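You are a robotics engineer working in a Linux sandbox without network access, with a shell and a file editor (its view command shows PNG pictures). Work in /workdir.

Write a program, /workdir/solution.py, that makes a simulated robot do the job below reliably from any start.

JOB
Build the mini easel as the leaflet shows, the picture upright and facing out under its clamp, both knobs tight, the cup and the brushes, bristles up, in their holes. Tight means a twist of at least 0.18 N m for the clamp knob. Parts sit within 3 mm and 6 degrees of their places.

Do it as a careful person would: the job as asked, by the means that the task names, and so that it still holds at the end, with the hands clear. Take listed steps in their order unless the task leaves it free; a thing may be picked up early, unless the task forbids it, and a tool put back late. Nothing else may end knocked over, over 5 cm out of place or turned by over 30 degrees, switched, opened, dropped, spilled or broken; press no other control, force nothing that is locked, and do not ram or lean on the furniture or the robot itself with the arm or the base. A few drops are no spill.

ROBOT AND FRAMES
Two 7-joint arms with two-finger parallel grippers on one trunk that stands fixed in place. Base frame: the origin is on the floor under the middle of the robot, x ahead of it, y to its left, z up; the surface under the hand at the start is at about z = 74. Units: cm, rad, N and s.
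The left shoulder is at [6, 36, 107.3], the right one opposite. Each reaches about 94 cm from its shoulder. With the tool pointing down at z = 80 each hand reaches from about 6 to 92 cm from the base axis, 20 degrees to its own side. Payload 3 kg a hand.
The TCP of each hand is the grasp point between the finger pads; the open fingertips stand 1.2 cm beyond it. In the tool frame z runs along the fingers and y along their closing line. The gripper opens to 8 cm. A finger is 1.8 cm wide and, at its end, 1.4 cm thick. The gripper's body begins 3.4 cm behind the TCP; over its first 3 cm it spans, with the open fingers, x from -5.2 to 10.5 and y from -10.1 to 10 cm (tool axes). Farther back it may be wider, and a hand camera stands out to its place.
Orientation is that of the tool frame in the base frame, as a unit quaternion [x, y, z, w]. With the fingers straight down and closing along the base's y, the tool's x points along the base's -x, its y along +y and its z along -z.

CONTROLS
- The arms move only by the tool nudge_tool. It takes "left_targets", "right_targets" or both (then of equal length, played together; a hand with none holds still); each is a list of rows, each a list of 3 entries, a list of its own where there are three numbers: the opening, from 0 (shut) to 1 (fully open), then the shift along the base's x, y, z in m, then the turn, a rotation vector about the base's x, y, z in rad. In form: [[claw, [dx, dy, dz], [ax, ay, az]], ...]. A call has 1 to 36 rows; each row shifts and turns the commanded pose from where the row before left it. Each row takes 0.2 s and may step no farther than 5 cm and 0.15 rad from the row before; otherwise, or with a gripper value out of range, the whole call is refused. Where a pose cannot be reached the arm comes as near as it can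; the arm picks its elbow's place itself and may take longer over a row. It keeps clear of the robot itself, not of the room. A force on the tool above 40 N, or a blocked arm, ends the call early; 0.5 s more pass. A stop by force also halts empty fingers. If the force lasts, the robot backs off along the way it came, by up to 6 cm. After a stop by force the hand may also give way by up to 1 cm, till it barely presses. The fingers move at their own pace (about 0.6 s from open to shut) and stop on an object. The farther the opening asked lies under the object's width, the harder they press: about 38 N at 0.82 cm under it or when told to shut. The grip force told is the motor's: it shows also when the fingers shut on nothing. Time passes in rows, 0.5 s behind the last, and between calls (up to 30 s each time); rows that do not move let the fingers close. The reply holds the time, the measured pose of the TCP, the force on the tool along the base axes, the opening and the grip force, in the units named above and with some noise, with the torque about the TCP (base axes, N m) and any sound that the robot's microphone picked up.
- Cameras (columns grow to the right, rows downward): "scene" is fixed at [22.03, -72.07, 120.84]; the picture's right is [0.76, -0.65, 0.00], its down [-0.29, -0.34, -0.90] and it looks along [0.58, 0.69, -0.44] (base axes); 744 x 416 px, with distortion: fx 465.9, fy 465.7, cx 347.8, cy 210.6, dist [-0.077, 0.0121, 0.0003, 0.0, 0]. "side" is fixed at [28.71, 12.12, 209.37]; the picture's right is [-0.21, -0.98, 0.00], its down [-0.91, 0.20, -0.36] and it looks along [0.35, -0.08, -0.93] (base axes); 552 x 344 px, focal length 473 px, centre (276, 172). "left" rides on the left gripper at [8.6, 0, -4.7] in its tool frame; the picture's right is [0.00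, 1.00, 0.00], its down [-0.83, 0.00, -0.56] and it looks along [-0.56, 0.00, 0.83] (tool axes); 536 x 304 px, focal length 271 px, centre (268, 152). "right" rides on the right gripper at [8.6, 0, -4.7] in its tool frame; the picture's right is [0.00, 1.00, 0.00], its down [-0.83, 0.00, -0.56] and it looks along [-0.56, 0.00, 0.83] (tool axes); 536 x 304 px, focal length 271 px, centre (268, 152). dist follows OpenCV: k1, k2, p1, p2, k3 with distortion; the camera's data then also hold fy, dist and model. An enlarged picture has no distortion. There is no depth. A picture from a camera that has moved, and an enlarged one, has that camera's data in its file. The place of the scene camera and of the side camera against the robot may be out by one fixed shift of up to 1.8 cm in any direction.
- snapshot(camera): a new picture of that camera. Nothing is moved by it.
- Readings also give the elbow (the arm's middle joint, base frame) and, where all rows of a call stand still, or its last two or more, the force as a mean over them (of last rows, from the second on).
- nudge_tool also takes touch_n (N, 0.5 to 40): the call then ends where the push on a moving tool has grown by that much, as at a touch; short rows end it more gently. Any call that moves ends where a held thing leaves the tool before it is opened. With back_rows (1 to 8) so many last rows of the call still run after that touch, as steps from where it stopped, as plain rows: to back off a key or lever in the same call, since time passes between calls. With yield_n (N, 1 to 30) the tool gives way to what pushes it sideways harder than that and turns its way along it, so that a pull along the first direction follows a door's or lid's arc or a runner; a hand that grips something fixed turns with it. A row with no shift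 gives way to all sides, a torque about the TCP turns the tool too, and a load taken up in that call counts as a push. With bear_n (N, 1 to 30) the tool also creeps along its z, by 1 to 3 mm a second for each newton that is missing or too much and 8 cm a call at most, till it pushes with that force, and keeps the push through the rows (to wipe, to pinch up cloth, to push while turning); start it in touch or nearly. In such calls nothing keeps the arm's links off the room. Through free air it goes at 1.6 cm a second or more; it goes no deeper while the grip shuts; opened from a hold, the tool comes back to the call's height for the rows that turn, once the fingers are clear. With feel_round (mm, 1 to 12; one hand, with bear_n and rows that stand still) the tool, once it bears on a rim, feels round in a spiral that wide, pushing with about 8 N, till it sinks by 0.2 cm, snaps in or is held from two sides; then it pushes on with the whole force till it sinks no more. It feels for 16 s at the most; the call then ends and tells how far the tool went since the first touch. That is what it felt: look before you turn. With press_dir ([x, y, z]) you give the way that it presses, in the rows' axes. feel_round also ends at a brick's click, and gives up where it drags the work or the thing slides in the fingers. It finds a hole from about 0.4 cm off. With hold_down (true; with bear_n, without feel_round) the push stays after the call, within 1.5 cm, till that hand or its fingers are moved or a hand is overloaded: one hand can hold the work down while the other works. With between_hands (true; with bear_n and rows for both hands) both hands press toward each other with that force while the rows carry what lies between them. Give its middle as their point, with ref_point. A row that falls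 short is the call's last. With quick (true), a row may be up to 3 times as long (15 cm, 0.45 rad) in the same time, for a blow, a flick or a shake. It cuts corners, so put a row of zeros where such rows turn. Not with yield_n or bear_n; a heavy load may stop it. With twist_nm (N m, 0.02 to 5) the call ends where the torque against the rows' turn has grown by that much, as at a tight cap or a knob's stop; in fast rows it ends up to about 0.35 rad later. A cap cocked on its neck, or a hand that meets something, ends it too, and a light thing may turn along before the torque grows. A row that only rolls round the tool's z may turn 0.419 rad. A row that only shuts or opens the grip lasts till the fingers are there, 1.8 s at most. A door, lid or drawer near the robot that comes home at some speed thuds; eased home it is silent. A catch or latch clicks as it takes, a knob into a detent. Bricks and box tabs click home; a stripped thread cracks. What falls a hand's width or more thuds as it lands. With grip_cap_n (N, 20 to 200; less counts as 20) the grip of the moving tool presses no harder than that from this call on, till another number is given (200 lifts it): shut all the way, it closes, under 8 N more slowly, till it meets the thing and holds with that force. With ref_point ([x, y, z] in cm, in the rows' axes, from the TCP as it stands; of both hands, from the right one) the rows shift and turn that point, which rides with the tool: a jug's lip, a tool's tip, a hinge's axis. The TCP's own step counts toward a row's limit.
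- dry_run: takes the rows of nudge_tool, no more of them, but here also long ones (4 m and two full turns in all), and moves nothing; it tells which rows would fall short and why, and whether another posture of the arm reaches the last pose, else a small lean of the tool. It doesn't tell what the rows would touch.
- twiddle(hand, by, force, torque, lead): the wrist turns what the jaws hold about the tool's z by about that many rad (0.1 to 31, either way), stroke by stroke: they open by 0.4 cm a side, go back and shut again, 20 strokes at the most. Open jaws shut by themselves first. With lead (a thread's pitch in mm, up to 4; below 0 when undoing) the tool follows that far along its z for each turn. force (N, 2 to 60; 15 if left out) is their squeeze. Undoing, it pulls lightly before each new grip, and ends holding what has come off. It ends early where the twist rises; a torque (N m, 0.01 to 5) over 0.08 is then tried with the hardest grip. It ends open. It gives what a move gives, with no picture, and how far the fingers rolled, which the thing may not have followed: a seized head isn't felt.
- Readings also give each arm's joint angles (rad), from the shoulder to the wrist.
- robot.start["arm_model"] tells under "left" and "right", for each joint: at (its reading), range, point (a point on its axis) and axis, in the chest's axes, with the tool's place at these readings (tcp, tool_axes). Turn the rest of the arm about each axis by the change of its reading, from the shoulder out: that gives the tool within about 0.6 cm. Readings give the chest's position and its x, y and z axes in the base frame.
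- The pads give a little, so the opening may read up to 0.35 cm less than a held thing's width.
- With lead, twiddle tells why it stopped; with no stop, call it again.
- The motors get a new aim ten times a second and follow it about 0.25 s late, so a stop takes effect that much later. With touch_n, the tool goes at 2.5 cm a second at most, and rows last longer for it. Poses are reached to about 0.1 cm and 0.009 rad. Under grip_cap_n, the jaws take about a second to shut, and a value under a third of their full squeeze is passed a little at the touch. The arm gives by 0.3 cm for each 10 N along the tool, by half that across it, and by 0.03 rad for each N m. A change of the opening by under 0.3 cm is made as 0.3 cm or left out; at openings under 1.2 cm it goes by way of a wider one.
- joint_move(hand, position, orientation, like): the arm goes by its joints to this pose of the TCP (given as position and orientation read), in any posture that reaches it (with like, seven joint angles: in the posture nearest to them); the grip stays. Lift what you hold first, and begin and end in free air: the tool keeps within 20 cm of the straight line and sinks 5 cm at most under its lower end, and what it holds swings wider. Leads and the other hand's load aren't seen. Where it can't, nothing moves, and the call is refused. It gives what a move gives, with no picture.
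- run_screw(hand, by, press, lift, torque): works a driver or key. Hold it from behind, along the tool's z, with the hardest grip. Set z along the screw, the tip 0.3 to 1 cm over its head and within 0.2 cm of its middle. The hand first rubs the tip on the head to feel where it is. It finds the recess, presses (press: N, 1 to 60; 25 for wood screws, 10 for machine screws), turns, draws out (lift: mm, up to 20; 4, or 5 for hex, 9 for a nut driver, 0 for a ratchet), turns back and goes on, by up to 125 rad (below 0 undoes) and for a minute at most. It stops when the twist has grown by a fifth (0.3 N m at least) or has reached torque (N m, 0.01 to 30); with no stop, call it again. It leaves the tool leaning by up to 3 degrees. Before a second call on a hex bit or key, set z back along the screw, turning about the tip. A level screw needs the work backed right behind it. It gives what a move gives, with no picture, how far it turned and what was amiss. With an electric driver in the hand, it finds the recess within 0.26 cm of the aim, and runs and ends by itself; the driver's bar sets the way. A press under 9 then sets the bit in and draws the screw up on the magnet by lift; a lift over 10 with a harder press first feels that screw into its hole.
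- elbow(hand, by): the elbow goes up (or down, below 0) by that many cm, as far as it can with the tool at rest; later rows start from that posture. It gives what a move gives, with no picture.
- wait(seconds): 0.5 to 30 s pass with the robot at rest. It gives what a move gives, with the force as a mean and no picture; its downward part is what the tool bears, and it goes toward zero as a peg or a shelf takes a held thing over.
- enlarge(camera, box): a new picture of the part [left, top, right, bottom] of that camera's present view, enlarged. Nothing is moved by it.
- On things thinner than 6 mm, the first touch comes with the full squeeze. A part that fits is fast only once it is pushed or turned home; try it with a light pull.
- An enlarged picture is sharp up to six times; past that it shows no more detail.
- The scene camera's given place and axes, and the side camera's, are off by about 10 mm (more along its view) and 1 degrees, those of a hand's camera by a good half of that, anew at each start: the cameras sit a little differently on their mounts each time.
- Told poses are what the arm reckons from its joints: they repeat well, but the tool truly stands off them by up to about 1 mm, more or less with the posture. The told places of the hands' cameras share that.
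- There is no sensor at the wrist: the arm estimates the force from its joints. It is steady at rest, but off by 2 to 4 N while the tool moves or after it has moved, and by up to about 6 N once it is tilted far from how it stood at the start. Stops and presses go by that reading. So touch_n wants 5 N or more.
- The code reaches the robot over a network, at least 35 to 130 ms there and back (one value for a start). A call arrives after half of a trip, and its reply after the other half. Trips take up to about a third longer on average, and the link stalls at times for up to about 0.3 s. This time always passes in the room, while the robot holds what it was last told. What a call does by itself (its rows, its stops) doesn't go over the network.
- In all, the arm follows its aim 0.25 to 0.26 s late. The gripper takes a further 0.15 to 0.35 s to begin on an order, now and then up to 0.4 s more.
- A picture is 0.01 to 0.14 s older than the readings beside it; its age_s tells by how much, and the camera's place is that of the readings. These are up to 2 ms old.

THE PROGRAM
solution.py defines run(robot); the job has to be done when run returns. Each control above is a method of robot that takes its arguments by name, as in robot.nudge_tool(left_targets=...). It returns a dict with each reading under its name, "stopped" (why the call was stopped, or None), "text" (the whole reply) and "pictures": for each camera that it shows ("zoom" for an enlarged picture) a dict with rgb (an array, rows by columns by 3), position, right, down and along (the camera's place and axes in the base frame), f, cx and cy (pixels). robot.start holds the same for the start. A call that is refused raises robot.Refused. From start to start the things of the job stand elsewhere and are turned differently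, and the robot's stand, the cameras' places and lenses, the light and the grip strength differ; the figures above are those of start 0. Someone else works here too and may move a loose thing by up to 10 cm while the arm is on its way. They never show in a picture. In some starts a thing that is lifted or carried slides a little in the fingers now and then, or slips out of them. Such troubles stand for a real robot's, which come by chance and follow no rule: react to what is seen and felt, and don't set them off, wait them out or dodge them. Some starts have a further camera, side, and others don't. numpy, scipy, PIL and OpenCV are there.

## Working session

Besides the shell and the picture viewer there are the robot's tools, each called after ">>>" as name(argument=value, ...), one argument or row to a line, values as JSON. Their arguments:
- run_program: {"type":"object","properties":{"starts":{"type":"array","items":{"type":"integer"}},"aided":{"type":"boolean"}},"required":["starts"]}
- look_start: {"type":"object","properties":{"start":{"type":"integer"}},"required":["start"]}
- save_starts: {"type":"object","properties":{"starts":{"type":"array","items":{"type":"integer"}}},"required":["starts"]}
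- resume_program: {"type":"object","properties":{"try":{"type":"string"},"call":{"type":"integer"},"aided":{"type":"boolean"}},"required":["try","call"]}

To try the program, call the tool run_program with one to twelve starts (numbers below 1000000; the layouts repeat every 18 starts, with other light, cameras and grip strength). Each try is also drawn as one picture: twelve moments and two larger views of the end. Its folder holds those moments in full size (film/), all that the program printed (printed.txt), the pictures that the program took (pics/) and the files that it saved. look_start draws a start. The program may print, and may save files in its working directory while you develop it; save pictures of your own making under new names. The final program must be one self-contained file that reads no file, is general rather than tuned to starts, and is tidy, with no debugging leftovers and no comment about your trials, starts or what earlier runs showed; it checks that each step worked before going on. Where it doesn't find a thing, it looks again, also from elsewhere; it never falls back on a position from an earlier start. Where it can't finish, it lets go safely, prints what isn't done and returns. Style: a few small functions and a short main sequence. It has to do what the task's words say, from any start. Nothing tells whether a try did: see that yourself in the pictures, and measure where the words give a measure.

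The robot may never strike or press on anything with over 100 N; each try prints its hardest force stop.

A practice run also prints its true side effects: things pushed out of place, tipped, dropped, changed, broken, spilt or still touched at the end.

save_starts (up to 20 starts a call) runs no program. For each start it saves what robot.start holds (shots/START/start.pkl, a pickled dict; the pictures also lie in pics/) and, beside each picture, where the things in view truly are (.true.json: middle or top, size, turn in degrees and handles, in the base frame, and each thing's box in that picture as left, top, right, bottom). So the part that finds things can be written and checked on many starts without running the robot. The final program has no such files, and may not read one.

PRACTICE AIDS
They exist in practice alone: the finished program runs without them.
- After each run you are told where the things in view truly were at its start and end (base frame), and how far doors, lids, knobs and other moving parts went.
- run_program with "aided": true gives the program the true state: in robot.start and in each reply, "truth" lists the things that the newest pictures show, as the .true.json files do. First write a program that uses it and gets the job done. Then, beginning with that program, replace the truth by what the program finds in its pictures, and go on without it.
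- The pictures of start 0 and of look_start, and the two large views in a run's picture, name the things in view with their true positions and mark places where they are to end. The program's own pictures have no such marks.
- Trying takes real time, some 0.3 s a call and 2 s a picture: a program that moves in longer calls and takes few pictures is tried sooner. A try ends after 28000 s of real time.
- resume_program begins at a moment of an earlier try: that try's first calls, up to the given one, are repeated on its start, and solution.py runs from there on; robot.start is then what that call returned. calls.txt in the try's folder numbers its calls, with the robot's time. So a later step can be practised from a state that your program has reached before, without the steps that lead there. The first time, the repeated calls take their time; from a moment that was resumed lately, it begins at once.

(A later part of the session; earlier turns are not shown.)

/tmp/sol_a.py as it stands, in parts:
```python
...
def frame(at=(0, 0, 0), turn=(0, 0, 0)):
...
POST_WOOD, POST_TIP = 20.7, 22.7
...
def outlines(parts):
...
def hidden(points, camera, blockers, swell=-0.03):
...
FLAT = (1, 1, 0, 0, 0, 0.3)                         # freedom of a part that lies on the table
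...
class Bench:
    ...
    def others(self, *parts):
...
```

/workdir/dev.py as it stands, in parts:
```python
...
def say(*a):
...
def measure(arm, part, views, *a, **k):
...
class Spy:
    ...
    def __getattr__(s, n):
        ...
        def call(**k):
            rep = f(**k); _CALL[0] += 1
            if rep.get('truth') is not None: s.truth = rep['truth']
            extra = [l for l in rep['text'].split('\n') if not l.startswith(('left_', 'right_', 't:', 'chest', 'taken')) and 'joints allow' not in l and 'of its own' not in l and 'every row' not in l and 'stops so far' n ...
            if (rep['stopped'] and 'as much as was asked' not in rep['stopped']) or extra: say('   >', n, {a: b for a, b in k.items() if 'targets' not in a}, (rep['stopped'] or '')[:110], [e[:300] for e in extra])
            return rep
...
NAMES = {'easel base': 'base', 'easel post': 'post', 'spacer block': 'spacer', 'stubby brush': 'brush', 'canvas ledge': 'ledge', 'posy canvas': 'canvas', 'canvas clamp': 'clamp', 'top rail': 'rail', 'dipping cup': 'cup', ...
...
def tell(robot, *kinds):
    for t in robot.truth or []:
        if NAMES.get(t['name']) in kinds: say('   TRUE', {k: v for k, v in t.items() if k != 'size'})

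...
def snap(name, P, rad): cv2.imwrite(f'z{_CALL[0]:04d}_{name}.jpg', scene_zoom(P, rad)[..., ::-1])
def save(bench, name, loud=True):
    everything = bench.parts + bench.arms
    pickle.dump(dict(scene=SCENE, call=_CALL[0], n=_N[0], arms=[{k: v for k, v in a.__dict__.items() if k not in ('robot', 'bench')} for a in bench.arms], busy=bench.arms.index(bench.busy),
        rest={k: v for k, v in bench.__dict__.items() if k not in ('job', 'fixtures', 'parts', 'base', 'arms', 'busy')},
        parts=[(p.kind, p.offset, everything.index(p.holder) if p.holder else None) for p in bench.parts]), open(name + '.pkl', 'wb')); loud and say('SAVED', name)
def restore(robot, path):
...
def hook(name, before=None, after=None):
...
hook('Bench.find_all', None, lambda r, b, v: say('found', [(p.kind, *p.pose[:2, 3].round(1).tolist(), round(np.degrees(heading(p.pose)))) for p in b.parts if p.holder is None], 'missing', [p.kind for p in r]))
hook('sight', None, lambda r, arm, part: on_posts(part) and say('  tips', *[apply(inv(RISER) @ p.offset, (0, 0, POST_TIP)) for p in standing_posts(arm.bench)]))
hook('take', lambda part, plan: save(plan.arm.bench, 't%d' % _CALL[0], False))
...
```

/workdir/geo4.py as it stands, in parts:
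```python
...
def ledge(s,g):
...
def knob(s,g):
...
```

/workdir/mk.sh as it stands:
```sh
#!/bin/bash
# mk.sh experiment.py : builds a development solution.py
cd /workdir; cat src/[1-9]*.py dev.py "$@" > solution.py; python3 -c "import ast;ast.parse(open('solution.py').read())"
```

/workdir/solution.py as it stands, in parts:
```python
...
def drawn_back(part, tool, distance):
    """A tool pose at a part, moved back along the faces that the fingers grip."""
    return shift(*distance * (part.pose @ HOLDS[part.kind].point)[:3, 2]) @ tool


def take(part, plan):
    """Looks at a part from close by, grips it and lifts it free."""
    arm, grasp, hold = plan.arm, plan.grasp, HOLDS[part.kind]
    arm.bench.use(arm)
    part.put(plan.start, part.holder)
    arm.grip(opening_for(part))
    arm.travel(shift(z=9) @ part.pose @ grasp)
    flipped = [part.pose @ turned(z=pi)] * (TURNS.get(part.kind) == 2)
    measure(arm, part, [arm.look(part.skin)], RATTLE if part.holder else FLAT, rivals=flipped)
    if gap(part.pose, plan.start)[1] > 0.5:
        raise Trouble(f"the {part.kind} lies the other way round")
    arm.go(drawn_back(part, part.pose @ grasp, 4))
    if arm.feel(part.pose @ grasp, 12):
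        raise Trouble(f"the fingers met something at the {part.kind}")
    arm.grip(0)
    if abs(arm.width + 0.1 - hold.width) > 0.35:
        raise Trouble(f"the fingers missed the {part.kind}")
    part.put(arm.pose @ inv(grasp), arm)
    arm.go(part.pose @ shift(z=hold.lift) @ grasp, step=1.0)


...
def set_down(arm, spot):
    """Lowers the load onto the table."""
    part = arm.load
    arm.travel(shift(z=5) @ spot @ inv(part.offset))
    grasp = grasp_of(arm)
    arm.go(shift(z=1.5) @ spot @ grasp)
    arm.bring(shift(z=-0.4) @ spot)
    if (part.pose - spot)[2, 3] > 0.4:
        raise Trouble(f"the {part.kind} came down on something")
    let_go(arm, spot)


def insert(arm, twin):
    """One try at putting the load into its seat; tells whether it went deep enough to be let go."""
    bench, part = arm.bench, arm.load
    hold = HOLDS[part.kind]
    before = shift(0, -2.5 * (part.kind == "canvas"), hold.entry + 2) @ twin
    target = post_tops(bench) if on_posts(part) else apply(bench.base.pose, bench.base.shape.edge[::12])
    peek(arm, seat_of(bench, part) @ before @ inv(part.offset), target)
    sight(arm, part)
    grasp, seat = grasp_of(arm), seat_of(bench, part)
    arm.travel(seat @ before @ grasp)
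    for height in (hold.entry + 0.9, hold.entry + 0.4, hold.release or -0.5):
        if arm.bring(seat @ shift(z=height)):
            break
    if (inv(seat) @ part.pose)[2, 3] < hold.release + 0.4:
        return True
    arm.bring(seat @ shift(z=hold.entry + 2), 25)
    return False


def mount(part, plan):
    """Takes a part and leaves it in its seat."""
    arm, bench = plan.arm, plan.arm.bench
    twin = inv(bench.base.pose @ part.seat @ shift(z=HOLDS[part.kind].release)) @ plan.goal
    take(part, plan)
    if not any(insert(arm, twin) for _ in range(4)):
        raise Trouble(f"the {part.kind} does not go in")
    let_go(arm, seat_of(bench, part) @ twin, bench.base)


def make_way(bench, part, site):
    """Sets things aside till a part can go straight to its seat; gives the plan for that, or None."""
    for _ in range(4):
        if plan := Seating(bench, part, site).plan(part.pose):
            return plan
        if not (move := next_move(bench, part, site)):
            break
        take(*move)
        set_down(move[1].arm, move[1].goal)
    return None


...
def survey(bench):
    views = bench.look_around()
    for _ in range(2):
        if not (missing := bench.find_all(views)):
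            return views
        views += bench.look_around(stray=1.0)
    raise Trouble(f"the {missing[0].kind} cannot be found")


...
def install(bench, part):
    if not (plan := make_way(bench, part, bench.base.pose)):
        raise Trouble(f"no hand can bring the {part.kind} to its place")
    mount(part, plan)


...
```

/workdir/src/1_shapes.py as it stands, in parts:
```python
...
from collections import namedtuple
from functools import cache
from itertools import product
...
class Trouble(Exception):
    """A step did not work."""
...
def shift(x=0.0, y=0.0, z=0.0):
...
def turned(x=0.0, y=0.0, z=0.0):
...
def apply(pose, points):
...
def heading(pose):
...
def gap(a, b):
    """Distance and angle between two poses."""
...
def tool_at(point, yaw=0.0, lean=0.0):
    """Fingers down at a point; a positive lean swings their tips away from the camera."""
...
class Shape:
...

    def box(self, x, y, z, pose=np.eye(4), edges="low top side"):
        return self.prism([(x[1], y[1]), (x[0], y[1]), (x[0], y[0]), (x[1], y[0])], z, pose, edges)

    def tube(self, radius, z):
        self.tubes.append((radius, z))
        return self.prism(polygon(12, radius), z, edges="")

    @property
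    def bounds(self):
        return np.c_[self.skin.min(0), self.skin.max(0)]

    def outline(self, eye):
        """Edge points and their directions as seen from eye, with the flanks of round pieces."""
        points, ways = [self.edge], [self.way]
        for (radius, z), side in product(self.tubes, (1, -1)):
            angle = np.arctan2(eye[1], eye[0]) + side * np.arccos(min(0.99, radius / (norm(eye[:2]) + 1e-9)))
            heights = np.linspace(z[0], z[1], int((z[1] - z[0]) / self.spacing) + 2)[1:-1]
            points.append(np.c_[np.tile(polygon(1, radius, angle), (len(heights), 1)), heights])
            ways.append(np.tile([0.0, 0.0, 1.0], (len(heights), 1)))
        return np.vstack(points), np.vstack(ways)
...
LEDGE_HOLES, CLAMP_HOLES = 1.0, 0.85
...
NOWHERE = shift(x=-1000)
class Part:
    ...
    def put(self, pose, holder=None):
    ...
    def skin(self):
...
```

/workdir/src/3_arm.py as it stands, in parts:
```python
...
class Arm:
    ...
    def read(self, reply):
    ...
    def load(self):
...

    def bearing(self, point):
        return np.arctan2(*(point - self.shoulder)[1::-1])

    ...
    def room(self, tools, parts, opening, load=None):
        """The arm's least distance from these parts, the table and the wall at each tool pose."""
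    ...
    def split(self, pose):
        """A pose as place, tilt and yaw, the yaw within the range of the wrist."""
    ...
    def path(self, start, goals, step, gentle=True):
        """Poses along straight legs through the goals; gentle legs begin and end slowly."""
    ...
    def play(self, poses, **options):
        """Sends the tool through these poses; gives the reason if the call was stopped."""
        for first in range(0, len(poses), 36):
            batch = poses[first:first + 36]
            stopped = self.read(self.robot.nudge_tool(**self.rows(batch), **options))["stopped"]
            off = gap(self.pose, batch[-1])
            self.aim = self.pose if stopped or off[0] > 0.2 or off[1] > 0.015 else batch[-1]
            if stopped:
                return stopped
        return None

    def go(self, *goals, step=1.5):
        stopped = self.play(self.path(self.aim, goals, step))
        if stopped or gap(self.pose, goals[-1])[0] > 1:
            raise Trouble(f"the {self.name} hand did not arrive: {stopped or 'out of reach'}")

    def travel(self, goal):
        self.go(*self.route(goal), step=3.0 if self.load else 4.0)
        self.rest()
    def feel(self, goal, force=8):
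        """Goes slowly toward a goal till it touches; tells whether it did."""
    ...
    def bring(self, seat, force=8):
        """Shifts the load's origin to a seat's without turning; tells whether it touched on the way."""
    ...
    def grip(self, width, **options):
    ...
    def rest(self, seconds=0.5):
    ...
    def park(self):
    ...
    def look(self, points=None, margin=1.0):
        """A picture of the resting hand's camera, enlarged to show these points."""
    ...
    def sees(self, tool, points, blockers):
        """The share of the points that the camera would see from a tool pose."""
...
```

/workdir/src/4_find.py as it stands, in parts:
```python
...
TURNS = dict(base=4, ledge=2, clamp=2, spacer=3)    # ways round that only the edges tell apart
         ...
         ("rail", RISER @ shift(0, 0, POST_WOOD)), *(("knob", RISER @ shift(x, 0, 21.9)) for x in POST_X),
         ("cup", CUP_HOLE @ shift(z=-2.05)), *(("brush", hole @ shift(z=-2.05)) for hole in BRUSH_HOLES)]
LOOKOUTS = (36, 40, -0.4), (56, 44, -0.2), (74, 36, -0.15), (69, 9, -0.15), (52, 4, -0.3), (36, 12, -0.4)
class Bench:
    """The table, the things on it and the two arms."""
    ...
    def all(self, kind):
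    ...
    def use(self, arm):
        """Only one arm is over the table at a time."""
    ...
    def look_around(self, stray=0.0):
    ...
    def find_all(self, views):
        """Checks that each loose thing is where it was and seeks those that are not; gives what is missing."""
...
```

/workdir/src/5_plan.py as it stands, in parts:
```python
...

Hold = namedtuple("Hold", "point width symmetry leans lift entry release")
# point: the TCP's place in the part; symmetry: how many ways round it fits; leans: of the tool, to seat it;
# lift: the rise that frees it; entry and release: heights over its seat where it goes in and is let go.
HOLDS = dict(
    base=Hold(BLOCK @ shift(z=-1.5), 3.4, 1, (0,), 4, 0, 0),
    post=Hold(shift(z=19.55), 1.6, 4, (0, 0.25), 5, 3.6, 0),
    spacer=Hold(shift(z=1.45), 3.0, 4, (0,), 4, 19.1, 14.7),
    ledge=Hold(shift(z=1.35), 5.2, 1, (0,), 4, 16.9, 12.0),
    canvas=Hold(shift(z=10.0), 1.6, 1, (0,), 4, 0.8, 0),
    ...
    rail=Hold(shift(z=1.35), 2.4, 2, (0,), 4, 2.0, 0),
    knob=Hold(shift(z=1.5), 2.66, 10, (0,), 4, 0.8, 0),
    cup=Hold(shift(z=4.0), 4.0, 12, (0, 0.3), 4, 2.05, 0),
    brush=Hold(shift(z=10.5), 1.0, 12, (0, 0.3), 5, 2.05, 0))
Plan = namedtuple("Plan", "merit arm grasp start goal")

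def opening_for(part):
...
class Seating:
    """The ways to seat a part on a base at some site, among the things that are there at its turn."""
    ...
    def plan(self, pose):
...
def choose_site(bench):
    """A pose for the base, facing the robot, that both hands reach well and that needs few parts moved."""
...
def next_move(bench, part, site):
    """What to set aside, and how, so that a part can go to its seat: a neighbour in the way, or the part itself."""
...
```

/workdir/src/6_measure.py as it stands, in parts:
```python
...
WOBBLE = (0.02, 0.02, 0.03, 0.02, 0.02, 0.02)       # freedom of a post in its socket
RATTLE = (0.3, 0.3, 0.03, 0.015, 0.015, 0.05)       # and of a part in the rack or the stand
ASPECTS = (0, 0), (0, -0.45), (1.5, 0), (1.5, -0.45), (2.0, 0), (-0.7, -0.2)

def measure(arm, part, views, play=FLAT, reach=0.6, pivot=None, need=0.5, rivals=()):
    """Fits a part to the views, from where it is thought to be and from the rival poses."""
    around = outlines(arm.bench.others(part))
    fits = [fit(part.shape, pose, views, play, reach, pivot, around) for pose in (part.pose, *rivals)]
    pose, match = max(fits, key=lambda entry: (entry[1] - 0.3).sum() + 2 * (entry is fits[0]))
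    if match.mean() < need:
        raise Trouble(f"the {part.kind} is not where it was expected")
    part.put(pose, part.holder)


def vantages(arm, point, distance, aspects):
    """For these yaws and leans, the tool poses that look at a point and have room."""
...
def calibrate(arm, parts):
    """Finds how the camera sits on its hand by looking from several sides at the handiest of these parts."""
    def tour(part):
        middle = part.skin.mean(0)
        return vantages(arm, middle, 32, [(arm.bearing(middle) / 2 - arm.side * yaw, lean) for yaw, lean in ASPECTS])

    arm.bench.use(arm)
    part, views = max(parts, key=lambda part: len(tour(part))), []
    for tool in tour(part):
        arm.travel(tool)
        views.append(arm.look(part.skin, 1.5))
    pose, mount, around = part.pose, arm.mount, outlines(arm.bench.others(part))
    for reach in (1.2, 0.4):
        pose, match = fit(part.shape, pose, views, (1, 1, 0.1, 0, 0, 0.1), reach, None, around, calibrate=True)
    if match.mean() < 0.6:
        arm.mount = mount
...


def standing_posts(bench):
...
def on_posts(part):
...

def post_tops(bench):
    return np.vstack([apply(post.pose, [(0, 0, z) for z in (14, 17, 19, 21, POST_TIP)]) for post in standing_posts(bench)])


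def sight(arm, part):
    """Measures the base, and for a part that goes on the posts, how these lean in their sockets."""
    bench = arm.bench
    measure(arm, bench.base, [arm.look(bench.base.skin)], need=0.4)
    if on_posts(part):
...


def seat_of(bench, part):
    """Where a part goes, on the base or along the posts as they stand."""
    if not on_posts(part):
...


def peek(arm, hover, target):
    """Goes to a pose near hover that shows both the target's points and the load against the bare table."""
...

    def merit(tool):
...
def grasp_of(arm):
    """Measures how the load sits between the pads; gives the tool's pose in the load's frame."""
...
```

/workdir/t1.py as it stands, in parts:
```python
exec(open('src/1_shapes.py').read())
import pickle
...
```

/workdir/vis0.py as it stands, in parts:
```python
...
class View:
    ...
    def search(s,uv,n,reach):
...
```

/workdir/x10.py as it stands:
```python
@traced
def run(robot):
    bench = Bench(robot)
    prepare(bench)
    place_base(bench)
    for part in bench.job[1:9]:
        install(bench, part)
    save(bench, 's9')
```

```bash
cd /workdir && python3 - <<'EOF'
s=open('src/3_arm.py').read()
s=s.replace('''            if stopped:
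                return stopped
        return None

    def go(self, *goals, step=1.5):
        stopped = self.play(self.path(self.aim, goals, step))
        if stopped or gap(self.pose, goals[-1])[0] > 1:
            raise Trouble(f"the {self.name} hand did not arrive: {stopped or 'out of reach'}")

    def travel(self, goal):
        self.go(''','''            if stopped or off[0] > 1 or off[1] > 0.05:
                return stopped or "out of reach"
        return None

    def go(self, *goals, step=1.5):
        if stopped := self.play(self.path(self.aim, goals, step)):
            raise Trouble(f"the {self.name} hand did not arrive: {stopped}")

    def travel(self, goal):
        """Goes round everything to a goal, elbow high: one that has drifted aside winds up the shoulder."""
        self.robot.elbow(hand=self.name, by=20)
        self.go(''')
s=s.replace('''    def bearing(self''','''    @property
    def empty(self):
        return self.width < 0.3

    def bearing(self''')
open('src/3_arm.py','w').write(s)
s=open('src/4_find.py').read()
s=s.replace("shift(z=-2.05)","shift(z=-1.95)")
open('src/4_find.py','w').write(s)
s=open('src/5_plan.py').read()
s=s.replace("4, 2.05, 0)","4, 1.95, 0)").replace("5, 2.05, 0)","5, 1.95, 0)").replace("10, (0,), 4, 0.8, 0)","10, (0,), 4, 0.8, 0.7)")
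import re
s=re.sub(r"\), [45], ([\d.]+), ([\d.]+)\)",r"), \1, \2)",s)
s=s.replace("leans lift entry","leans entry").replace("# lift: the rise that frees it; entry and release: heights","# entry and release: the heights").replace("Plan = namedtuple","LIFT = 6.0                                          # frees any part and clears the low ones\nPlan = namedtuple")
open('src/5_plan.py','w').write(s)
s=open('src/6_measure.py').read()
s=s.replace("ASPECTS =","CREEP = (0.1, 0.1, 0, 0, 0, 0.004)                  # and of the base between two looks\nASPECTS =")
s=s.replace("[arm.look(bench.base.skin)], need=0.4)","[arm.look(bench.base.skin)], CREEP, need=0.4 * (not on_posts(part)))")
s+='''

def seated(arm, part):
    """Looks at a part from the front, and if need be from other sides; tells whether it is down in its seat."""
    bench, placed = arm.bench, part.pose
    middle, front = part.skin.mean(0), heading(bench.base.pose) + pi / 2
    for tool in vantages(arm, middle, 30, [(front + yaw, lean) for lean in (0.35, 0) for yaw in (0, 0.6, -0.6)])[:3]:
        arm.travel(tool)
        with suppress(Trouble):
            measure(arm, part, [arm.look(part.skin)], (0.2, 0.1, 0.3, 0.02, 0.03, 0.02), 0.5)
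            if abs(inv(placed) @ part.pose)[2, 3] < 0.35:
                return True
        part.put(placed, part.holder)
    return False
'''
open('src/6_measure.py','w').write(s)
s=open('src/1_shapes.py').read()
s=s.replace("from functools","from contextlib import suppress\nfrom functools")
open('src/1_shapes.py','w').write(s)
EOF
grep -n "Hold(" src/5_plan.py; cat > src/7_job.py <<'EOF'


# ---------------------------------------------------------------- handling

PITCH, TWIST = 1.0, 0.3                             # of the knobs' thread in mm, and their tightening in N m


def drawn_back(part, tool, distance):
    """A tool pose at a part, moved back along the faces that the fingers grip."""
    return shift(*distance * (part.pose @ HOLDS[part.kind].point)[:3, 2]) @ tool


def take(part, plan):
    """Looks at a part from close by, grips it and lifts it free."""
    arm, grasp = plan.arm, plan.grasp
    arm.bench.use(arm)
    part.put(plan.start, part.holder)
    arm.grip(opening_for(part))
    arm.travel(shift(z=9) @ part.pose @ grasp)
    flipped = [part.pose @ turned(z=pi)] * (TURNS.get(part.kind) == 2)
    measure(arm, part, [arm.look(part.skin)], RATTLE if part.holder else FLAT, rivals=flipped)
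    if gap(part.pose, plan.start)[1] > 0.5:
        raise Trouble(f"the {part.kind} lies the other way round")
    arm.go(drawn_back(part, part.pose @ grasp, 4))
    if arm.feel(part.pose @ grasp, 12):
        raise Trouble(f"the fingers met something at the {part.kind}")
    arm.grip(0)
    if abs(arm.width + 0.1 - HOLDS[part.kind].width) > 0.35:
        arm.grip(opening_for(part))
        raise Trouble(f"the fingers missed the {part.kind}")
    part.home = part.pose, part.holder
    part.put(arm.pose @ inv(grasp), arm)
    arm.go(shift(z=LIFT) @ arm.aim, step=1.0)


def let_go(arm, pose, holder=None):
    """Leaves the load at a pose and draws the hand back."""
    part = arm.load
    part.put(pose, holder)
    arm.grip(opening_for(part))
    arm.go(drawn_back(part, arm.aim, 7))


def move(part, plan):
    """Carries a part to another place on the table."""
    arm, spot = plan.arm, plan.goal
    take(part, plan)
    arm.travel(shift(z=LIFT) @ spot @ plan.grasp)
    arm.go(shift(z=5) @ spot @ grasp_of(arm))
    arm.bring(shift(z=-0.4) @ spot)
    if (part.pose - spot)[2, 3] > 0.45:
        raise Trouble(f"the {part.kind} came down on something")
    let_go(arm, spot)


def insert(arm, twin):
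    """One try at putting the load into its seat; tells whether it went deep enough to be let go."""
    bench, part = arm.bench, arm.load
    hold = HOLDS[part.kind]
    before = shift(0, -2.5 * (part.kind == "canvas"), hold.entry + 2) @ twin
    target = post_tops(bench) if on_posts(part) else apply(bench.base.pose, bench.base.shape.edge[::12])
    peek(arm, seat_of(bench, part) @ before @ inv(part.offset), target)
    sight(arm, part)
    grasp = grasp_of(arm)
    arm.travel(seat_of(bench, part) @ before @ grasp)
    sight(arm, part)
    seat = seat_of(bench, part)
    for height in (hold.entry + 0.9, hold.entry + 0.4, hold.release - 0.5 * (hold.release < 1)):
        if arm.bring(seat @ shift(z=height)):
            break
    if arm.empty or (inv(seat) @ part.pose)[2, 3] < hold.release + 0.4:
        return True
    arm.bring(seat @ shift(z=hold.entry + 2), 25)
    return False


def tighten(arm, knob):
    """Runs the knob in the fingers down its stud till it is tight."""
    seat = seat_of(arm.bench, knob)
    for _ in range(5):
        stopped = arm.read(arm.robot.twiddle(hand=arm.name, by=31, torque=TWIST, lead=PITCH))["stopped"]
        arm.aim = arm.pose
        if stopped and "torque" in stopped and (inv(seat) @ knob.pose)[2, 3] < 0.35:
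            return
    arm.bench.faults.append("a knob is not tight")


def press_home(arm, ledge):
    """Pushes down a ledge that hangs askew on the posts, with the fingertips between them."""
    top, seat = (ledge.pose @ tool_at((0, LEDGE_HOLES, height), pi / 2, 0.75) for height in (17, 2.3))
    arm.grip(0)
    arm.travel(top)
    arm.feel(seat, 15)
    arm.go(top)
    arm.grip(3)


def mount(part, plan):
    """Takes a part, leaves it in its seat and checks that it is there."""
    arm, bench = plan.arm, plan.arm.bench
    twin = inv(bench.base.pose @ part.seat @ shift(z=HOLDS[part.kind].release)) @ plan.goal
    take(part, plan)
    if not any(insert(arm, twin) for _ in range(4)):
        raise Trouble(f"the {part.kind} does not go in")
    if part.kind == "knob":
        tighten(arm, part)
    let_go(arm, seat_of(bench, part) @ twin, bench.base)
    for _ in range(3 if part.kind == "ledge" else 1):
        if seated(arm, part):
            return
        if part.kind == "ledge":
            press_home(arm, part)
    part.put(NOWHERE)
    raise Trouble(f"the {part.kind} is not in its seat")


def make_way(bench, part, site):
    """Sets things aside till a part can go straight to its seat; gives the plan for that, or None."""
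    for _ in range(4):
        if plan := Seating(bench, part, site).plan(part.pose):
            return plan
        if not (detour := next_move(bench, part, site)):
            break
        move(*detour)
    return None


def clear_hand(arm):
    """After a mishap: puts back what the hand still holds, and lifts the hand."""
    part = arm.load
    arm.rest()
    arm.aim = arm.pose
    if part and arm.empty:
        part.put(*part.home)
    arm.play(arm.path(arm.aim, [shift(z=4) @ arm.aim], 1.0))
    if arm.load:
        pose, holder = part.home
        arm.travel(shift(z=LIFT + 2) @ pose @ inv(part.offset))
        arm.bring(shift(z=-0.4) @ pose)
        let_go(arm, pose, holder)


# ---------------------------------------------------------------- the job

def survey(bench):
    views = bench.look_around()
    for _ in range(2):
        if not (missing := bench.find_all(views)):
            return views
        views += bench.look_around(stray=1.0)
    raise Trouble(f"the {missing[0].kind} cannot be found")


def prepare(bench):
    for arm in bench.arms:
        arm.go(shift(z=bench.table + 38 - arm.pose[2, 3]) @ arm.pose)
    bench.arms[1].park()
    views = survey(bench)
    for arm in bench.arms[::-1]:
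        calibrate(arm, bench.all("base") + bench.all("ledge") + bench.all("clamp") + bench.all("rail"))
    bench.find_all(views)
    for kind in ("spacer", "knob"):
        left, right = bench.all(kind)
        left.offset, right.offset = sorted((left.offset, right.offset), key=lambda pose: -pose[1, 3])


def place_base(bench):
    site = choose_site(bench)
    for part in bench.job[1:]:
        if part.holder is None:
            make_way(bench, part, site)
    if not (plan := make_way(bench, bench.base, site)):
        raise Trouble("no hand can bring the base into reach")
    move(bench.base, plan)


def recalibrate(bench):
    for arm in sorted(bench.arms, key=lambda arm: arm is not bench.busy):
        calibrate(arm, [bench.base])


def install(bench, part):
    if not (plan := make_way(bench, part, bench.base.pose)):
        raise Trouble(f"no hand can bring the {part.kind} to its place")
    mount(part, plan)


def persist(step, bench, *things):
    for _ in range(4):
        try:
            return step(bench, *things)
        except Trouble as trouble:
            say("TROUBLE", trouble)
            clear_hand(bench.busy)
            survey(bench)
    raise Trouble("gave up")


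def run(robot):
    bench = Bench(robot)
    bench.faults = []
    for step in (prepare, place_base, recalibrate):
        persist(step, bench)
    for part in bench.job[1:]:
        persist(install, bench, part)
    bench.busy.park()
    say("DONE", bench.faults)
EOF
python3 - <<'EOF'
s=open('/workdir/dev.py').read()
s=s.replace("and 'every row' not in l","and 'every row' not in l and n != 'elbow'")
s+='''hook('seated', None, lambda r, arm, part: say('  SEATED', part.kind, r))
hook('clear_hand', lambda arm: (say('  clear', arm.load and arm.load.kind, arm.width, arm.pose[:3, 3]), snap('trouble', arm.pose[:3, 3] * (1, 1, 0) + (0, 0, 85), 25)))
hook('survey', None, lambda r, b: tell(ROBOT[0]))
'''
s=s.replace("if NAMES.get(t['name']) in kinds: say('   TRUE', {k: v for k, v in t.items() if k != 'size'})","if NAMES.get(t['name']) in kinds or (not kinds and t['tilt'] > 13 and 'leaflet' not in t['name']): say('   TRUE', NAMES.get(t['name']), t['centre'], 'yaw', t['yaw'], 'tilt', t['tilt'], t['foot_top_z'])")
s=s.replace("(p.kind, p.offset, everything","(p.kind, p.offset, everything")
open('/workdir/dev.py','w').write(s)
EOF
echo "run = traced(run)" > x10.py; ./mk.sh x10.py
cat > brief.sh <<'EOF'
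#!/bin/bash
# brief.sh runs/NNN_start* : the notable lines of each log
for d in "$@"; do echo "== $d: $(grep -c TAKE $d/log.txt) takes"; python3 - $d/log.txt <<'PY'
import sys,re
last=''
for l in open(sys.argv[1]):
    l=re.sub(' +',' ',l.strip()); m=re.search(r'fit#\d+ (\w+) held.*moved \[ ?(\S+) (\S+) (\S+) (\S+) (\S+) (\S+?) ?\]',l)
    if 'TAKE' in l: last=l.split()[2]
    if m:
        v=[float(x) for x in m.groups()[1:]]
        if v[2]<-0.15 or max(map(abs,v[3:]))>2 or abs(v[0])>0.4: print(' slide',l.split()[0],l.split()[1],m.group(1),v)
    elif any(k in l for k in ('TROUBLE','Trouble(','Error(','Refused(','DONE','False','clear ')) or ('>' in l and 'twiddle' not in l and not ('thud' in l and last in ('spacer','ledge'))) or ('tilt' in l and int(re.search(r'tilt (\d+)',l).group(1))>13): print(' ',last,l[:170])
PY
done
EOF
chmod +x brief.sh
```

```text
9:    base=Hold(BLOCK @ shift(z=-1.5), 3.4, 1, (0,), 0, 0),
10:    post=Hold(shift(z=19.55), 1.6, 4, (0, 0.25), 3.6, 0),
11:    spacer=Hold(shift(z=1.45), 3.0, 4, (0,), 19.1, 14.7),
12:    ledge=Hold(shift(z=1.35), 5.2, 1, (0,), 16.9, 12.0),
13:    canvas=Hold(shift(z=10.0), 1.6, 1, (0,), 0.8, 0),
14:    clamp=Hold(shift(z=1.45), 5.1, 1, (0,), 4.8, 0),
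15:    rail=Hold(shift(z=1.35), 2.4, 2, (0,), 2.0, 0),
16:    knob=Hold(shift(z=1.5), 2.66, 10, (0,), 0.8, 0.7),
17:    cup=Hold(shift(z=4.0), 4.0, 12, (0, 0.3), 1.95, 0),
18:    brush=Hold(shift(z=10.5), 1.0, 12, (0, 0.3), 1.95, 0))
```

>>> run_program(
  starts=[3,4,5,6],
  aided=true,
)

```text
start 3: the program ran to its end; ended at 713 s after 453 calls; force stops 0; side effects: easel ledge is still touched; picture: runs/036_start3/film.png
truly, at the start (base frame, cm): easel base middle [62.2, -11.7, 76.7], turned 16.0 degrees; easel post middle [66.1, 27.4, 85.7], turned -88.0 degrees; spacer block middle [39.3, 19.2, 75.1], turned -116.0 degrees; stubby brush middle [66.4, 16.9, 81.1], turned -88.0 degrees; easel post middle [66.3, 21.9, 85.7], turned -88.0 degrees; spacer block middle [44.0, 8.9, 75.1], turned 153.0 degrees; stubby brush middle [66.6, 12.4, 81.1], turned -88.0 degrees; canvas ledge middle [44.4, 34.7, 74.9], turned -96.0 degrees; posy canvas middle [68.6, -36.6, 80.1], turned -94.0 degrees; canvas clamp middle [56.9, -34.8, 74.8], turned -93.0 degrees; top rail middle [40.2, -33.8, 74.6], turned 71.0 degrees; dipping cup middle [44.4, -0.2, 76.4], turned -89.0 degrees; clamp knob middle [82.1, -4.9, 74.9], turned 96.0 degrees; clamp knob middle [49.7, 10.1, 74.9], turned 83.0 degrees; parts holder middle [66.4, 19.9, 75.5], turned -88.0 degrees; canvas holder middle [68.6, -36.6, 75.3], turned -94.0 degrees
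truly, at the end (base frame, cm): easel base middle [58.0, -8.0, 76.7], turned -90.0 degrees; easel post middle [62.9, -14.0, 86.8], turned 0.0 degrees; spacer block middle [61.6, -2.0, 80.2], turned -180.0 degrees; stubby brush middle [66.4, 16.9, 81.1], turned -88.0 degrees; easel post middle [62.8, -2.0, 86.8], turned -180.0 degrees; spacer block middle [61.7, -14.1, 80.2], turned 90.0 degrees; stubby brush middle [66.6, 12.4, 81.1], turned -88.0 degrees; canvas ledge middle [64.5, -8.4, 105.1], turned -89.0 degrees; posy canvas middle [68.6, -36.6, 80.1], turned -94.0 degrees; canvas clamp middle [56.9, -34.8, 74.8], turned -93.0 degrees; top rail middle [40.2, -33.8, 74.6], turned 71.0 degrees; dipping cup middle [44.4, -0.2, 76.4], turned -89.0 degrees; clamp knob middle [37.9, -12.0, 74.9], turned -54.0 degrees; clamp knob middle [49.7, 10.1, 74.9], turned 83.0 degrees; parts holder middle [66.4, 19.9, 75.5], turned -88.0 degrees; canvas holder middle [68.6, -36.6, 75.3], turned -94.0 degrees
<run_path>.Trouble: no clear way for the left hand

start 4: the program ran to its end; ended at 675 s after 536 calls; force stops 0; side effects: none; picture: runs/036_start4/film.png
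truly, at the start (base frame, cm): easel base middle [66.8, 2.5, 76.7], turned 103.0 degrees; easel post middle [71.4, 32.6, 85.7], turned -121.0 degrees; spacer block middle [45.3, 7.3, 75.1], turned 28.0 degrees; stubby brush middle [66.0, 23.5, 81.1], turned -121.0 degrees; easel post middle [68.6, 27.8, 85.7], turned -121.0 degrees; spacer block middle [55.5, 28.5, 75.1], turned 43.0 degrees; stubby brush middle [63.7, 19.7, 81.1], turned -121.0 degrees; canvas ledge middle [47.0, 39.5, 74.9], turned 153.0 degrees; posy canvas middle [65.8, -28.1, 80.1], turned -92.0 degrees; canvas clamp middle [50.6, -27.6, 74.8], turned -5.0 degrees; top rail middle [38.7, -8.8, 74.6], turned 83.0 degrees; dipping cup middle [49.3, 17.5, 76.4], turned -116.0 degrees; clamp knob middle [51.9, -10.3, 74.9], turned 95.0 degrees; clamp knob middle [43.5, 25.4, 74.9], turned -54.0 degrees; canvas holder middle [65.8, -28.1, 75.3], turned -92.0 degrees; parts holder middle [67.6, 26.1, 75.5], turned -121.0 degrees
truly, at the end (base frame, cm): easel base middle [66.8, 2.5, 76.7], turned 103.0 degrees; easel post middle [71.4, 32.6, 85.7], turned -121.0 degrees; spacer block middle [45.3, 7.3, 75.1], turned 28.0 degrees; stubby brush middle [66.0, 23.5, 81.1], turned -121.0 degrees; easel post middle [68.6, 27.8, 85.7], turned -121.0 degrees; spacer block middle [55.5, 28.5, 75.1], turned 43.0 degrees; stubby brush middle [63.7, 19.7, 81.1], turned -121.0 degrees; canvas ledge middle [47.0, 39.5, 74.9], turned 153.0 degrees; posy canvas middle [65.8, -28.1, 80.1], turned -92.0 degrees; canvas clamp middle [50.6, -27.6, 74.8], turned -5.0 degrees; top rail middle [38.7, -8.8, 74.6], turned 83.0 degrees; dipping cup middle [49.3, 17.5, 76.4], turned -116.0 degrees; clamp knob middle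 [51.9, -10.3, 74.9], turned 95.0 degrees; clamp knob middle [43.5, 25.4, 74.9], turned -54.0 degrees
<run_path>.Trouble: gave up

start 5: the program ran to its end; ended at 1316 s after 801 calls; force stops 0; side effects: none; picture: runs/036_start5/film.png
truly, at the start (base frame, cm): easel base middle [68.0, 18.3, 76.7], turned -178.0 degrees; easel post middle [78.0, 48.1, 85.7], turned -85.0 degrees; spacer block middle [50.3, 17.5, 75.1], turned -108.0 degrees; stubby brush middle [78.9, 37.7, 81.1], turned -85.0 degrees; easel post middle [78.5, 42.7, 85.7], turned -85.0 degrees; spacer block middle [43.7, 36.8, 75.1], turned -141.0 degrees; stubby brush middle [79.3, 33.2, 81.1], turned -85.0 degrees; canvas ledge middle [58.4, 40.4, 74.9], turned 77.0 degrees; posy canvas middle [70.9, -14.9, 80.1], turned -90.0 degrees; canvas clamp middle [61.6, -13.0, 74.8], turned -90.0 degrees; top rail middle [51.1, -22.3, 74.6], turned 99.0 degrees; dipping cup middle [72.1, 4.9, 76.4], turned 64.0 degrees; clamp knob middle [60.0, 4.5, 74.9], turned 83.0 degrees; clamp knob middle [45.5, 29.5, 74.9], turned -157.0 degrees; canvas holder middle [70.9, -14.9, 75.3], turned -90.0 degrees
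truly, at the end (base frame, cm): easel base middle [49.9, 8.0, 76.7], turned -90.0 degrees; easel post middle [54.8, 2.0, 86.8], turned 0.0 degrees; spacer block middle [53.5, 2.0, 80.2], turned -89.0 degrees; stubby brush middle [78.9, 37.7, 81.1], turned -85.0 degrees; easel post middle [54.7, 14.0, 86.8], turned -180.0 degrees; spacer block middle [53.6, 13.9, 80.2], turned -180.0 degrees; stubby brush middle [79.3, 33.2, 81.1], turned -85.0 degrees; canvas ledge middle [58.7, 40.8, 74.9], turned 76.0 degrees; posy canvas middle [70.9, -14.9, 80.1], turned -90.0 degrees; canvas clamp middle [61.6, -13.0, 74.8], turned -90.0 degrees; top rail middle [51.1, -22.3, 74.6], turned 99.0 degrees; dipping cup middle [65.7, -36.1, 76.4], turned 64.0 degrees; clamp knob middle [53.8, -44.0, 74.9], turned 17.0 degrees; clamp knob middle [45.5, 29.5, 74.9], turned -157.0 degrees
<run_path>.Trouble: gave up

start 6: the program ran to its end; ended at 930 s after 635 calls; force stops 0; side effects: none; picture: runs/036_start6/film.png
truly, at the start (base frame, cm): easel base middle [61.4, 14.6, 76.7], turned -92.0 degrees; easel post middle [69.5, 50.0, 85.7], turned -67.0 degrees; spacer block middle [75.4, 20.4, 75.1], turned -121.0 degrees; stubby brush middle [73.6, 40.4, 81.1], turned -67.0 degrees; easel post middle [71.6, 45.0, 85.7], turned -67.0 degrees; spacer block middle [45.5, 11.7, 75.1], turned -107.0 degrees; stubby brush middle [75.4, 36.2, 81.1], turned -67.0 degrees; canvas ledge middle [45.9, 52.2, 74.9], turned 88.0 degrees; posy canvas middle [67.8, -17.3, 80.1], turned -118.0 degrees; canvas clamp middle [56.9, -15.3, 74.8], turned -90.0 degrees; top rail middle [42.5, -15.8, 74.6], turned 129.0 degrees; dipping cup middle [45.7, -1.1, 76.4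], turned 132.0 degrees; clamp knob middle [42.7, 40.1, 74.9], turned -64.0 degrees; clamp knob middle [59.1, 34.1, 74.9], turned -73.0 degrees; canvas holder middle [67.8, -17.3, 75.3], turned -118.0 degrees; parts holder middle [72.4, 43.1, 75.5], turned -67.0 degrees
truly, at the end (base frame, cm): easel base middle [58.0, 7.9, 76.7], turned -90.0 degrees; easel post middle [62.8, 1.9, 86.8], turned 0.0 degrees; spacer block middle [75.5, 20.5, 75.1], turned -121.0 degrees; stubby brush middle [73.6, 40.4, 81.1], turned -67.0 degrees; easel post middle [79.8, 16.3, 74.8], turned -77.0 degrees; spacer block middle [45.5, 11.7, 75.1], turned -107.0 degrees; stubby brush middle [75.4, 36.2, 81.1], turned -67.0 degrees; canvas ledge middle [45.9, 52.2, 74.9], turned 88.0 degrees; posy canvas middle [67.8, -17.3, 80.1], turned -118.0 degrees; canvas clamp middle [56.9, -15.3, 74.8], turned -90.0 degrees; top rail middle [42.5, -15.8, 74.6], turned 129.0 degrees; dipping cup middle [45.8, -35.9, 76.4], turned 102.0 degrees; clamp knob middle [42.7, 40.1, 74.9], turned -64.0 degrees; clamp knob middle [59.1, 34.1, 74.9], turned -73.0 degrees
<run_path>.Trouble: gave up
```

```bash
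cd /workdir; ./brief.sh runs/036_*
```

```text
== runs/036_start3: 8 takes
 slide [287] fit#19 spacer [0.28, -0.02, -0.27, -0.08, 3.72, 0.15]
 slide [321] fit#28 spacer [0.27, -0.02, -0.25, -0.04, 3.53, 0.1]
  ledge [363] TROUBLE the post is not where it was expected
  ledge [363] clear ledge 5.16 [ 64.64 -8.37 101.46]
  ledge [449] TROUBLE the post is not where it was expected
  ledge [449] clear ledge 5.16 [ 64.62 -8.61 101.49]
  ledge [453] run:1232 persist:1221 clear_hand:1165 travel:537 route:512 Trouble('no clear way for the left hand')
== runs/036_start4: 0 takes
   [80] TROUBLE the views of the clamp do not agree
   [80] clear None 7.99 [ 45.9 -26.06 97.78]
   [214] TROUBLE the views of the clamp do not agree
   [214] clear None 7.99 [ 45.99 -26.15 97.83]
   [348] TROUBLE the views of the clamp do not agree
   [348] clear None 7.99 [ 45.99 -26.12 97.84]
   [482] TROUBLE the views of the clamp do not agree
   [482] clear None 7.99 [ 45.91 -26.12 97.77]
   [536] run:1230 persist:1223 Trouble('gave up')
== runs/036_start5: 13 takes
  post [258] TROUBLE the base is not where it was expected
  post [258] clear post 1.54 [ 61.02 5.95 106.31]
 slide [404] fit#25 spacer [0.13, -0.0, 0.03, -0.08, 2.15, 0.11]
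 slide [438] fit#34 spacer [0.07, 0.0, 0.05, -0.04, 2.41, 0.04]
  ledge [478] TROUBLE the post is not where it was expected
  ledge [478] clear ledge 5.16 [ 56.56 7.96 101.39]
  ledge [565] TROUBLE the post is not where it was expected
  ledge [565] clear ledge 5.16 [ 56.57 7.91 101.47]
  ledge [652] TROUBLE the post is not where it was expected
  ledge [652] clear ledge 5.16 [ 56.46 7.84 101.55]
  ledge [739] TROUBLE the post is not where it was expected
  ledge [739] clear ledge 5.16 [ 56.6 7.92 101.58]
  ledge [801] run:1232 persist:1223 Trouble('gave up')
== runs/036_start6: 9 takes
  base [141] > nudge_tool {} stopped in row 7 (left hand): the held thing left the tool; the commanded pose is now the measured one []
  base [141] TROUBLE the left hand did not arrive: stopped in row 7 (left hand): the held thing left the tool; the commanded pose is now the measured one
  base [141] clear base 0.0 [64.52 14.51 82.24]
  post [281] TROUBLE the base is not where it was expected
  post [281] clear post 1.57 [ 69.21 6.03 106.37]
  post [395] > nudge_tool {} stopped in row 6 (left hand): the held thing left the tool; the commanded pose is now the measured one ['heard: thud']
  post [395] TROUBLE the left hand did not arrive: stopped in row 6 (left hand): the held thing left the tool; the commanded pose is now the measured one
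  post [395] clear post 0.0 [ 69.87 16.2 107.96]
  post [449] TRUE post [79.8, 16.3, 74.8] yaw -77.0 tilt 90 [74.0, 75.6]
  post [457] TROUBLE the post is not where it was expected
  post [457] clear None 2.71 [ 71.67 44.96 102.94]
  post [511] TRUE post [79.8, 16.3, 74.8] yaw -77.0 tilt 90 [74.0, 75.6]
  post [519] TROUBLE the post is not where it was expected
  post [519] clear None 2.71 [ 71.54 45.04 102.95]
  post [573] TRUE post [79.8, 16.3, 74.8] yaw -77.0 tilt 90 [74.0, 75.6]
  post [581] TROUBLE the post is not where it was expected
  post [581] clear None 2.71 [ 71.51 45. 103. ]
  post [635] TRUE post [79.8, 16.3, 74.8] yaw -77.0 tilt 90 [74.0, 75.6]
  post [635] run:1232 persist:1223 Trouble('gave up')
```

```bash
cd /workdir; ls runs/036_start4/pics | sed -n '60,90p' | grep png | tr '\n' ' '; grep -E "calib|found" runs/036_start4/log.txt | head -4 | cut -c1-330; grep -B6 "TROUBLE the base" runs/036_start[56]/log.txt | cut -c19-150 | sed 's/  */ /g'; python3 mont.py view/a.png 4 0.42 runs/036_start3/fit019* runs/036_start3/fit020* runs/036_start3/fit021* runs/036_start6/z039*
```

```text
135_left.png 139_left.png 144_left.png 148_left.png 153_left.png 157_left.png 167_left.png 172_left.png 176_left.png 181_left.png 185_left.png 189_left.png 197_right.png 201_right.png 206_right.png 210_right.png [56] found [('base', 65.9, 2.4, 103), ('spacer', 54.4, 28.4, -45), ('spacer', 44.5, 6.1, -62), ('ledge', 46.0, 39.5, 153), ('clamp', 49.7, -28.8, -5), ('rail', 37.8, -9.1, -97), ('knob', 51.1, -11.4, -68), ('knob', 42.5, 25.4, -67), ('cup', 48.3, 17.5, 180), ('rack', 66.6, 26.1, -120), ('stand', 65.0, -29.0, -92), ('leaflet', 77
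[80]   calib share 0.48
[80]   calib share 0.46
[134] found [('base', 65.9, 2.4, 103), ('spacer', 54.5, 28.3, -48), ('spacer', 44.5, 6.2, -62), ('ledge', 46.0, 39.5, 153), ('clamp', 49.7, -28.8, -5), ('rail', 37.9, -9.9, -97), ('knob', 51.1, -11.4, -67), ('knob', 42.5, 25.4, -67), ('cup', 48.3, 17.5, 180), ('rack', 66.7, 24.9, -121), ('stand', 65.0, -29.0, -92), ('leaflet', 7
g.txt-[241] mount right [ 0.05 -0.19 0.36 -0.21 0.33 0.33]
g.txt-[241] SAVED s1
g.txt-[241] TAKE post left merit 0.88 from [ 77.86 48.2 -84.95] to [52.75 1.97 0.22] grasp [ 0. 0. 19.55]
g.txt-[249] fit#9 post 0.70/65 moved [ 0.09 0.09 0. -0.15 0.46 0. ] at [77.96 48.12 74.4 ]
g.txt-[253] width 1.54 F [-0.9 -1.2 -2.8]
g.txt-[258] fit#10 base 0.20/-4 moved [-0. 0. 0. 0. 0. -0.] at [49.99 7.96 74. ]
g.txt:[258] TROUBLE the base is not where it was expected

g.txt-[264] mount right [-0.73 0.17 0.18 0.67 -0.01 0.41]
g.txt-[264] SAVED s1
g.txt-[264] TAKE post left merit 0.88 from [ 69.35 50.07 -66.61] to [60.82 2.03 0.27] grasp [ 0. 0. 19.55]
g.txt-[272] fit#6 post 0.72/69 moved [-0.01 0.13 0. -0.01 0.3 0.46] at [69.47 50.13 74.4 ]
g.txt-[276] width 1.55 F [ 0.6 1. -1.1]
g.txt-[281] fit#7 base 0.05/-9 moved [-0. 0. 0. 0. -0. -0.] at [58.05 8.01 74. ]
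g.txt:[281] TROUBLE the base is not where it was expected
```

View /workdir/view/a.png

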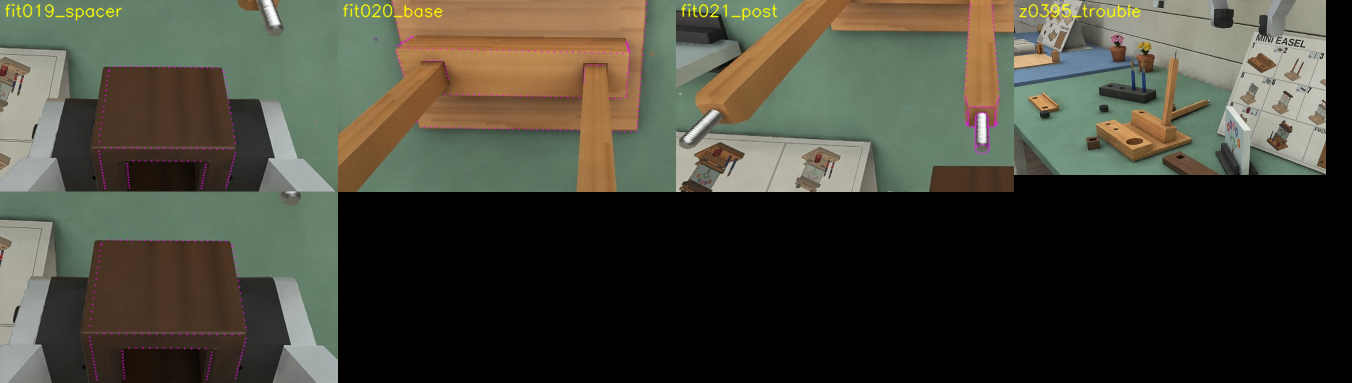

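```bash
cd /workdir && python3 - <<'EOF'
s=open('src/6_measure.py').read()
s=s.replace("    if match.mean() < need:\n        raise Trouble(f\"the {part.kind} is not where","    if match.sum() < need * (len(match) + 10):\n        raise Trouble(f\"the {part.kind} is not where")
s=s.replace("key=lambda part: len(tour(part))), []","key=lambda part: len(tour(part)) + 1.5 * arm.bench.dice.random()), []")
a=s.index("def post_tops"); b=s.index("def seat_of")
s=s[:a]+'''def bearers(bench, part):
    """What a part goes on, the base or one or two posts, each with the points of it that matter."""
    if not on_posts(part):
        return {bench.base: apply(bench.base.pose, bench.base.shape.edge[::12])}
    heights = (22.2, POST_TIP) if part.kind == "knob" else (15, 17, 19, 21, 22, POST_TIP)
    return {post: apply(post.pose, [(0, 0, z) for z in heights])
            for post in standing_posts(bench) if abs(post.offset - part.seat)[0, 3] < 9}


def sight(arm, part, reach):
    """Measures what a part goes on: the base, and how the posts lean in their sockets."""
    base = arm.bench.base
    with suppress(Trouble if on_posts(part) else ()):
        measure(arm, base, [arm.look(base.skin)], CREEP, reach, need=0.4)
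    for post, points in bearers(arm.bench, part).items():
        if post is not base:
            measure(arm, post, [arm.look(points)], WOBBLE, reach, post.pose @ shift(z=1.0), 0.25)


'''+s[b:]
a=s.index("def peek"); b=s.index("def seated")
s=s[:a]+'''def nearby(arm, tool, merit):
    """Of the poses with room around and above a tool pose, the one with the most merit."""
    tools = np.array([shift(*step) @ tool for step in product(range(-12, 13, 4), range(-12, 13, 4), (0, 4, 8))])
    roomy = arm.room(tools, arm.bench.others(arm.load), arm.width, arm.load) > 1.2
    return max([tool, *tools[roomy]], key=lambda near: merit(near) - 0.02 * gap(near, tool)[0])


def clutter_behind(arm, tool):
    """The share of the load that the camera would see against other things than the bare table."""
    camera, bench = tool @ arm.mount, arm.bench
    rays = apply(tool @ arm.load.offset, arm.load.shape.skin[::3]) - camera[:3, 3]
    ground = camera[:3, 3] + rays * (bench.table - camera[2, 3]) / np.minimum(rays[:, 2:], -0.1)
    return hidden(ground, camera, outlines(bench.others(arm.load)), 0.8).mean()


def grasp_of(arm):
    """Measures how the load sits between the pads, where it may have slid; gives the tool's pose in its frame."""
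    part = arm.load
    arm.travel(nearby(arm, arm.aim, lambda tool: -2 * clutter_behind(arm, tool)))
    views = [arm.look(points, 0.8) for points in (part.skin, part.skin[part.shape.skin[:, 2] < 2])]
    slid = [shift(z=-drop) @ part.pose for drop in np.arange(0.6, 3.1, 0.6)]
    measure(arm, part, views, (0.2, 0.1, 0.15, 0.004, 0.015, 0.006), 0.4, arm.pose, 0.3, slid)
    return inv(part.offset)


'''+s[b:]
open('src/6_measure.py','w').write(s)
s=open('src/7_job.py').read()
a=s.index("    before = shift(0, -2.5"); b=s.index("    seat = seat_of(bench, part)\n    for height")
s=s[:a]+'''    before = shift(0, -2.5 * (part.kind == "canvas"), hold.entry + 2) @ twin @ grasp_of(arm)
    target = np.vstack(list(bearers(bench, part).values()))
    arm.travel(nearby(arm, seat_of(bench, part) @ before, lambda tool: arm.sees(tool, target, [(part.shape, tool @ part.offset)])))
    sight(arm, part, 0.7)
    arm.travel(seat_of(bench, part) @ before)
    with suppress(Trouble):
        sight(arm, part, 0.2)
'''+s[b:]
s=s.replace('''    arm.travel(shift(z=LIFT) @ spot @ plan.grasp)
    arm.go(shift(z=5) @ spot @ grasp_of(arm))
''','''    arm.travel(shift(z=LIFT) @ spot @ grasp_of(arm))
''')
s=s.replace(' + bench.all("clamp") + bench.all("rail"))',' + bench.all("rail"))')
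s=s.replace('''    for _ in range(4):
        try:
            return step''','''    for _ in range(2):
        try:
            return step''')
open('src/7_job.py','w').write(s)
s=open('src/3_arm.py').read()
s=s.replace('''        self.robot.elbow(hand=self.name, by=20)
''','''        distance, angle = gap(self.aim, goal)
        if distance > 15 or angle > 0.3:
            self.robot.elbow(hand=self.name, by=20)
''')
open('src/3_arm.py','w').write(s)
s=open('dev.py').read()
s=s.replace("lambda r, arm, part: on_posts(part) and","lambda r, arm, part, reach: on_posts(part) and")
open('dev.py','w').write(s)
EOF
./mk.sh x10.py
```

```text
(no output)
```

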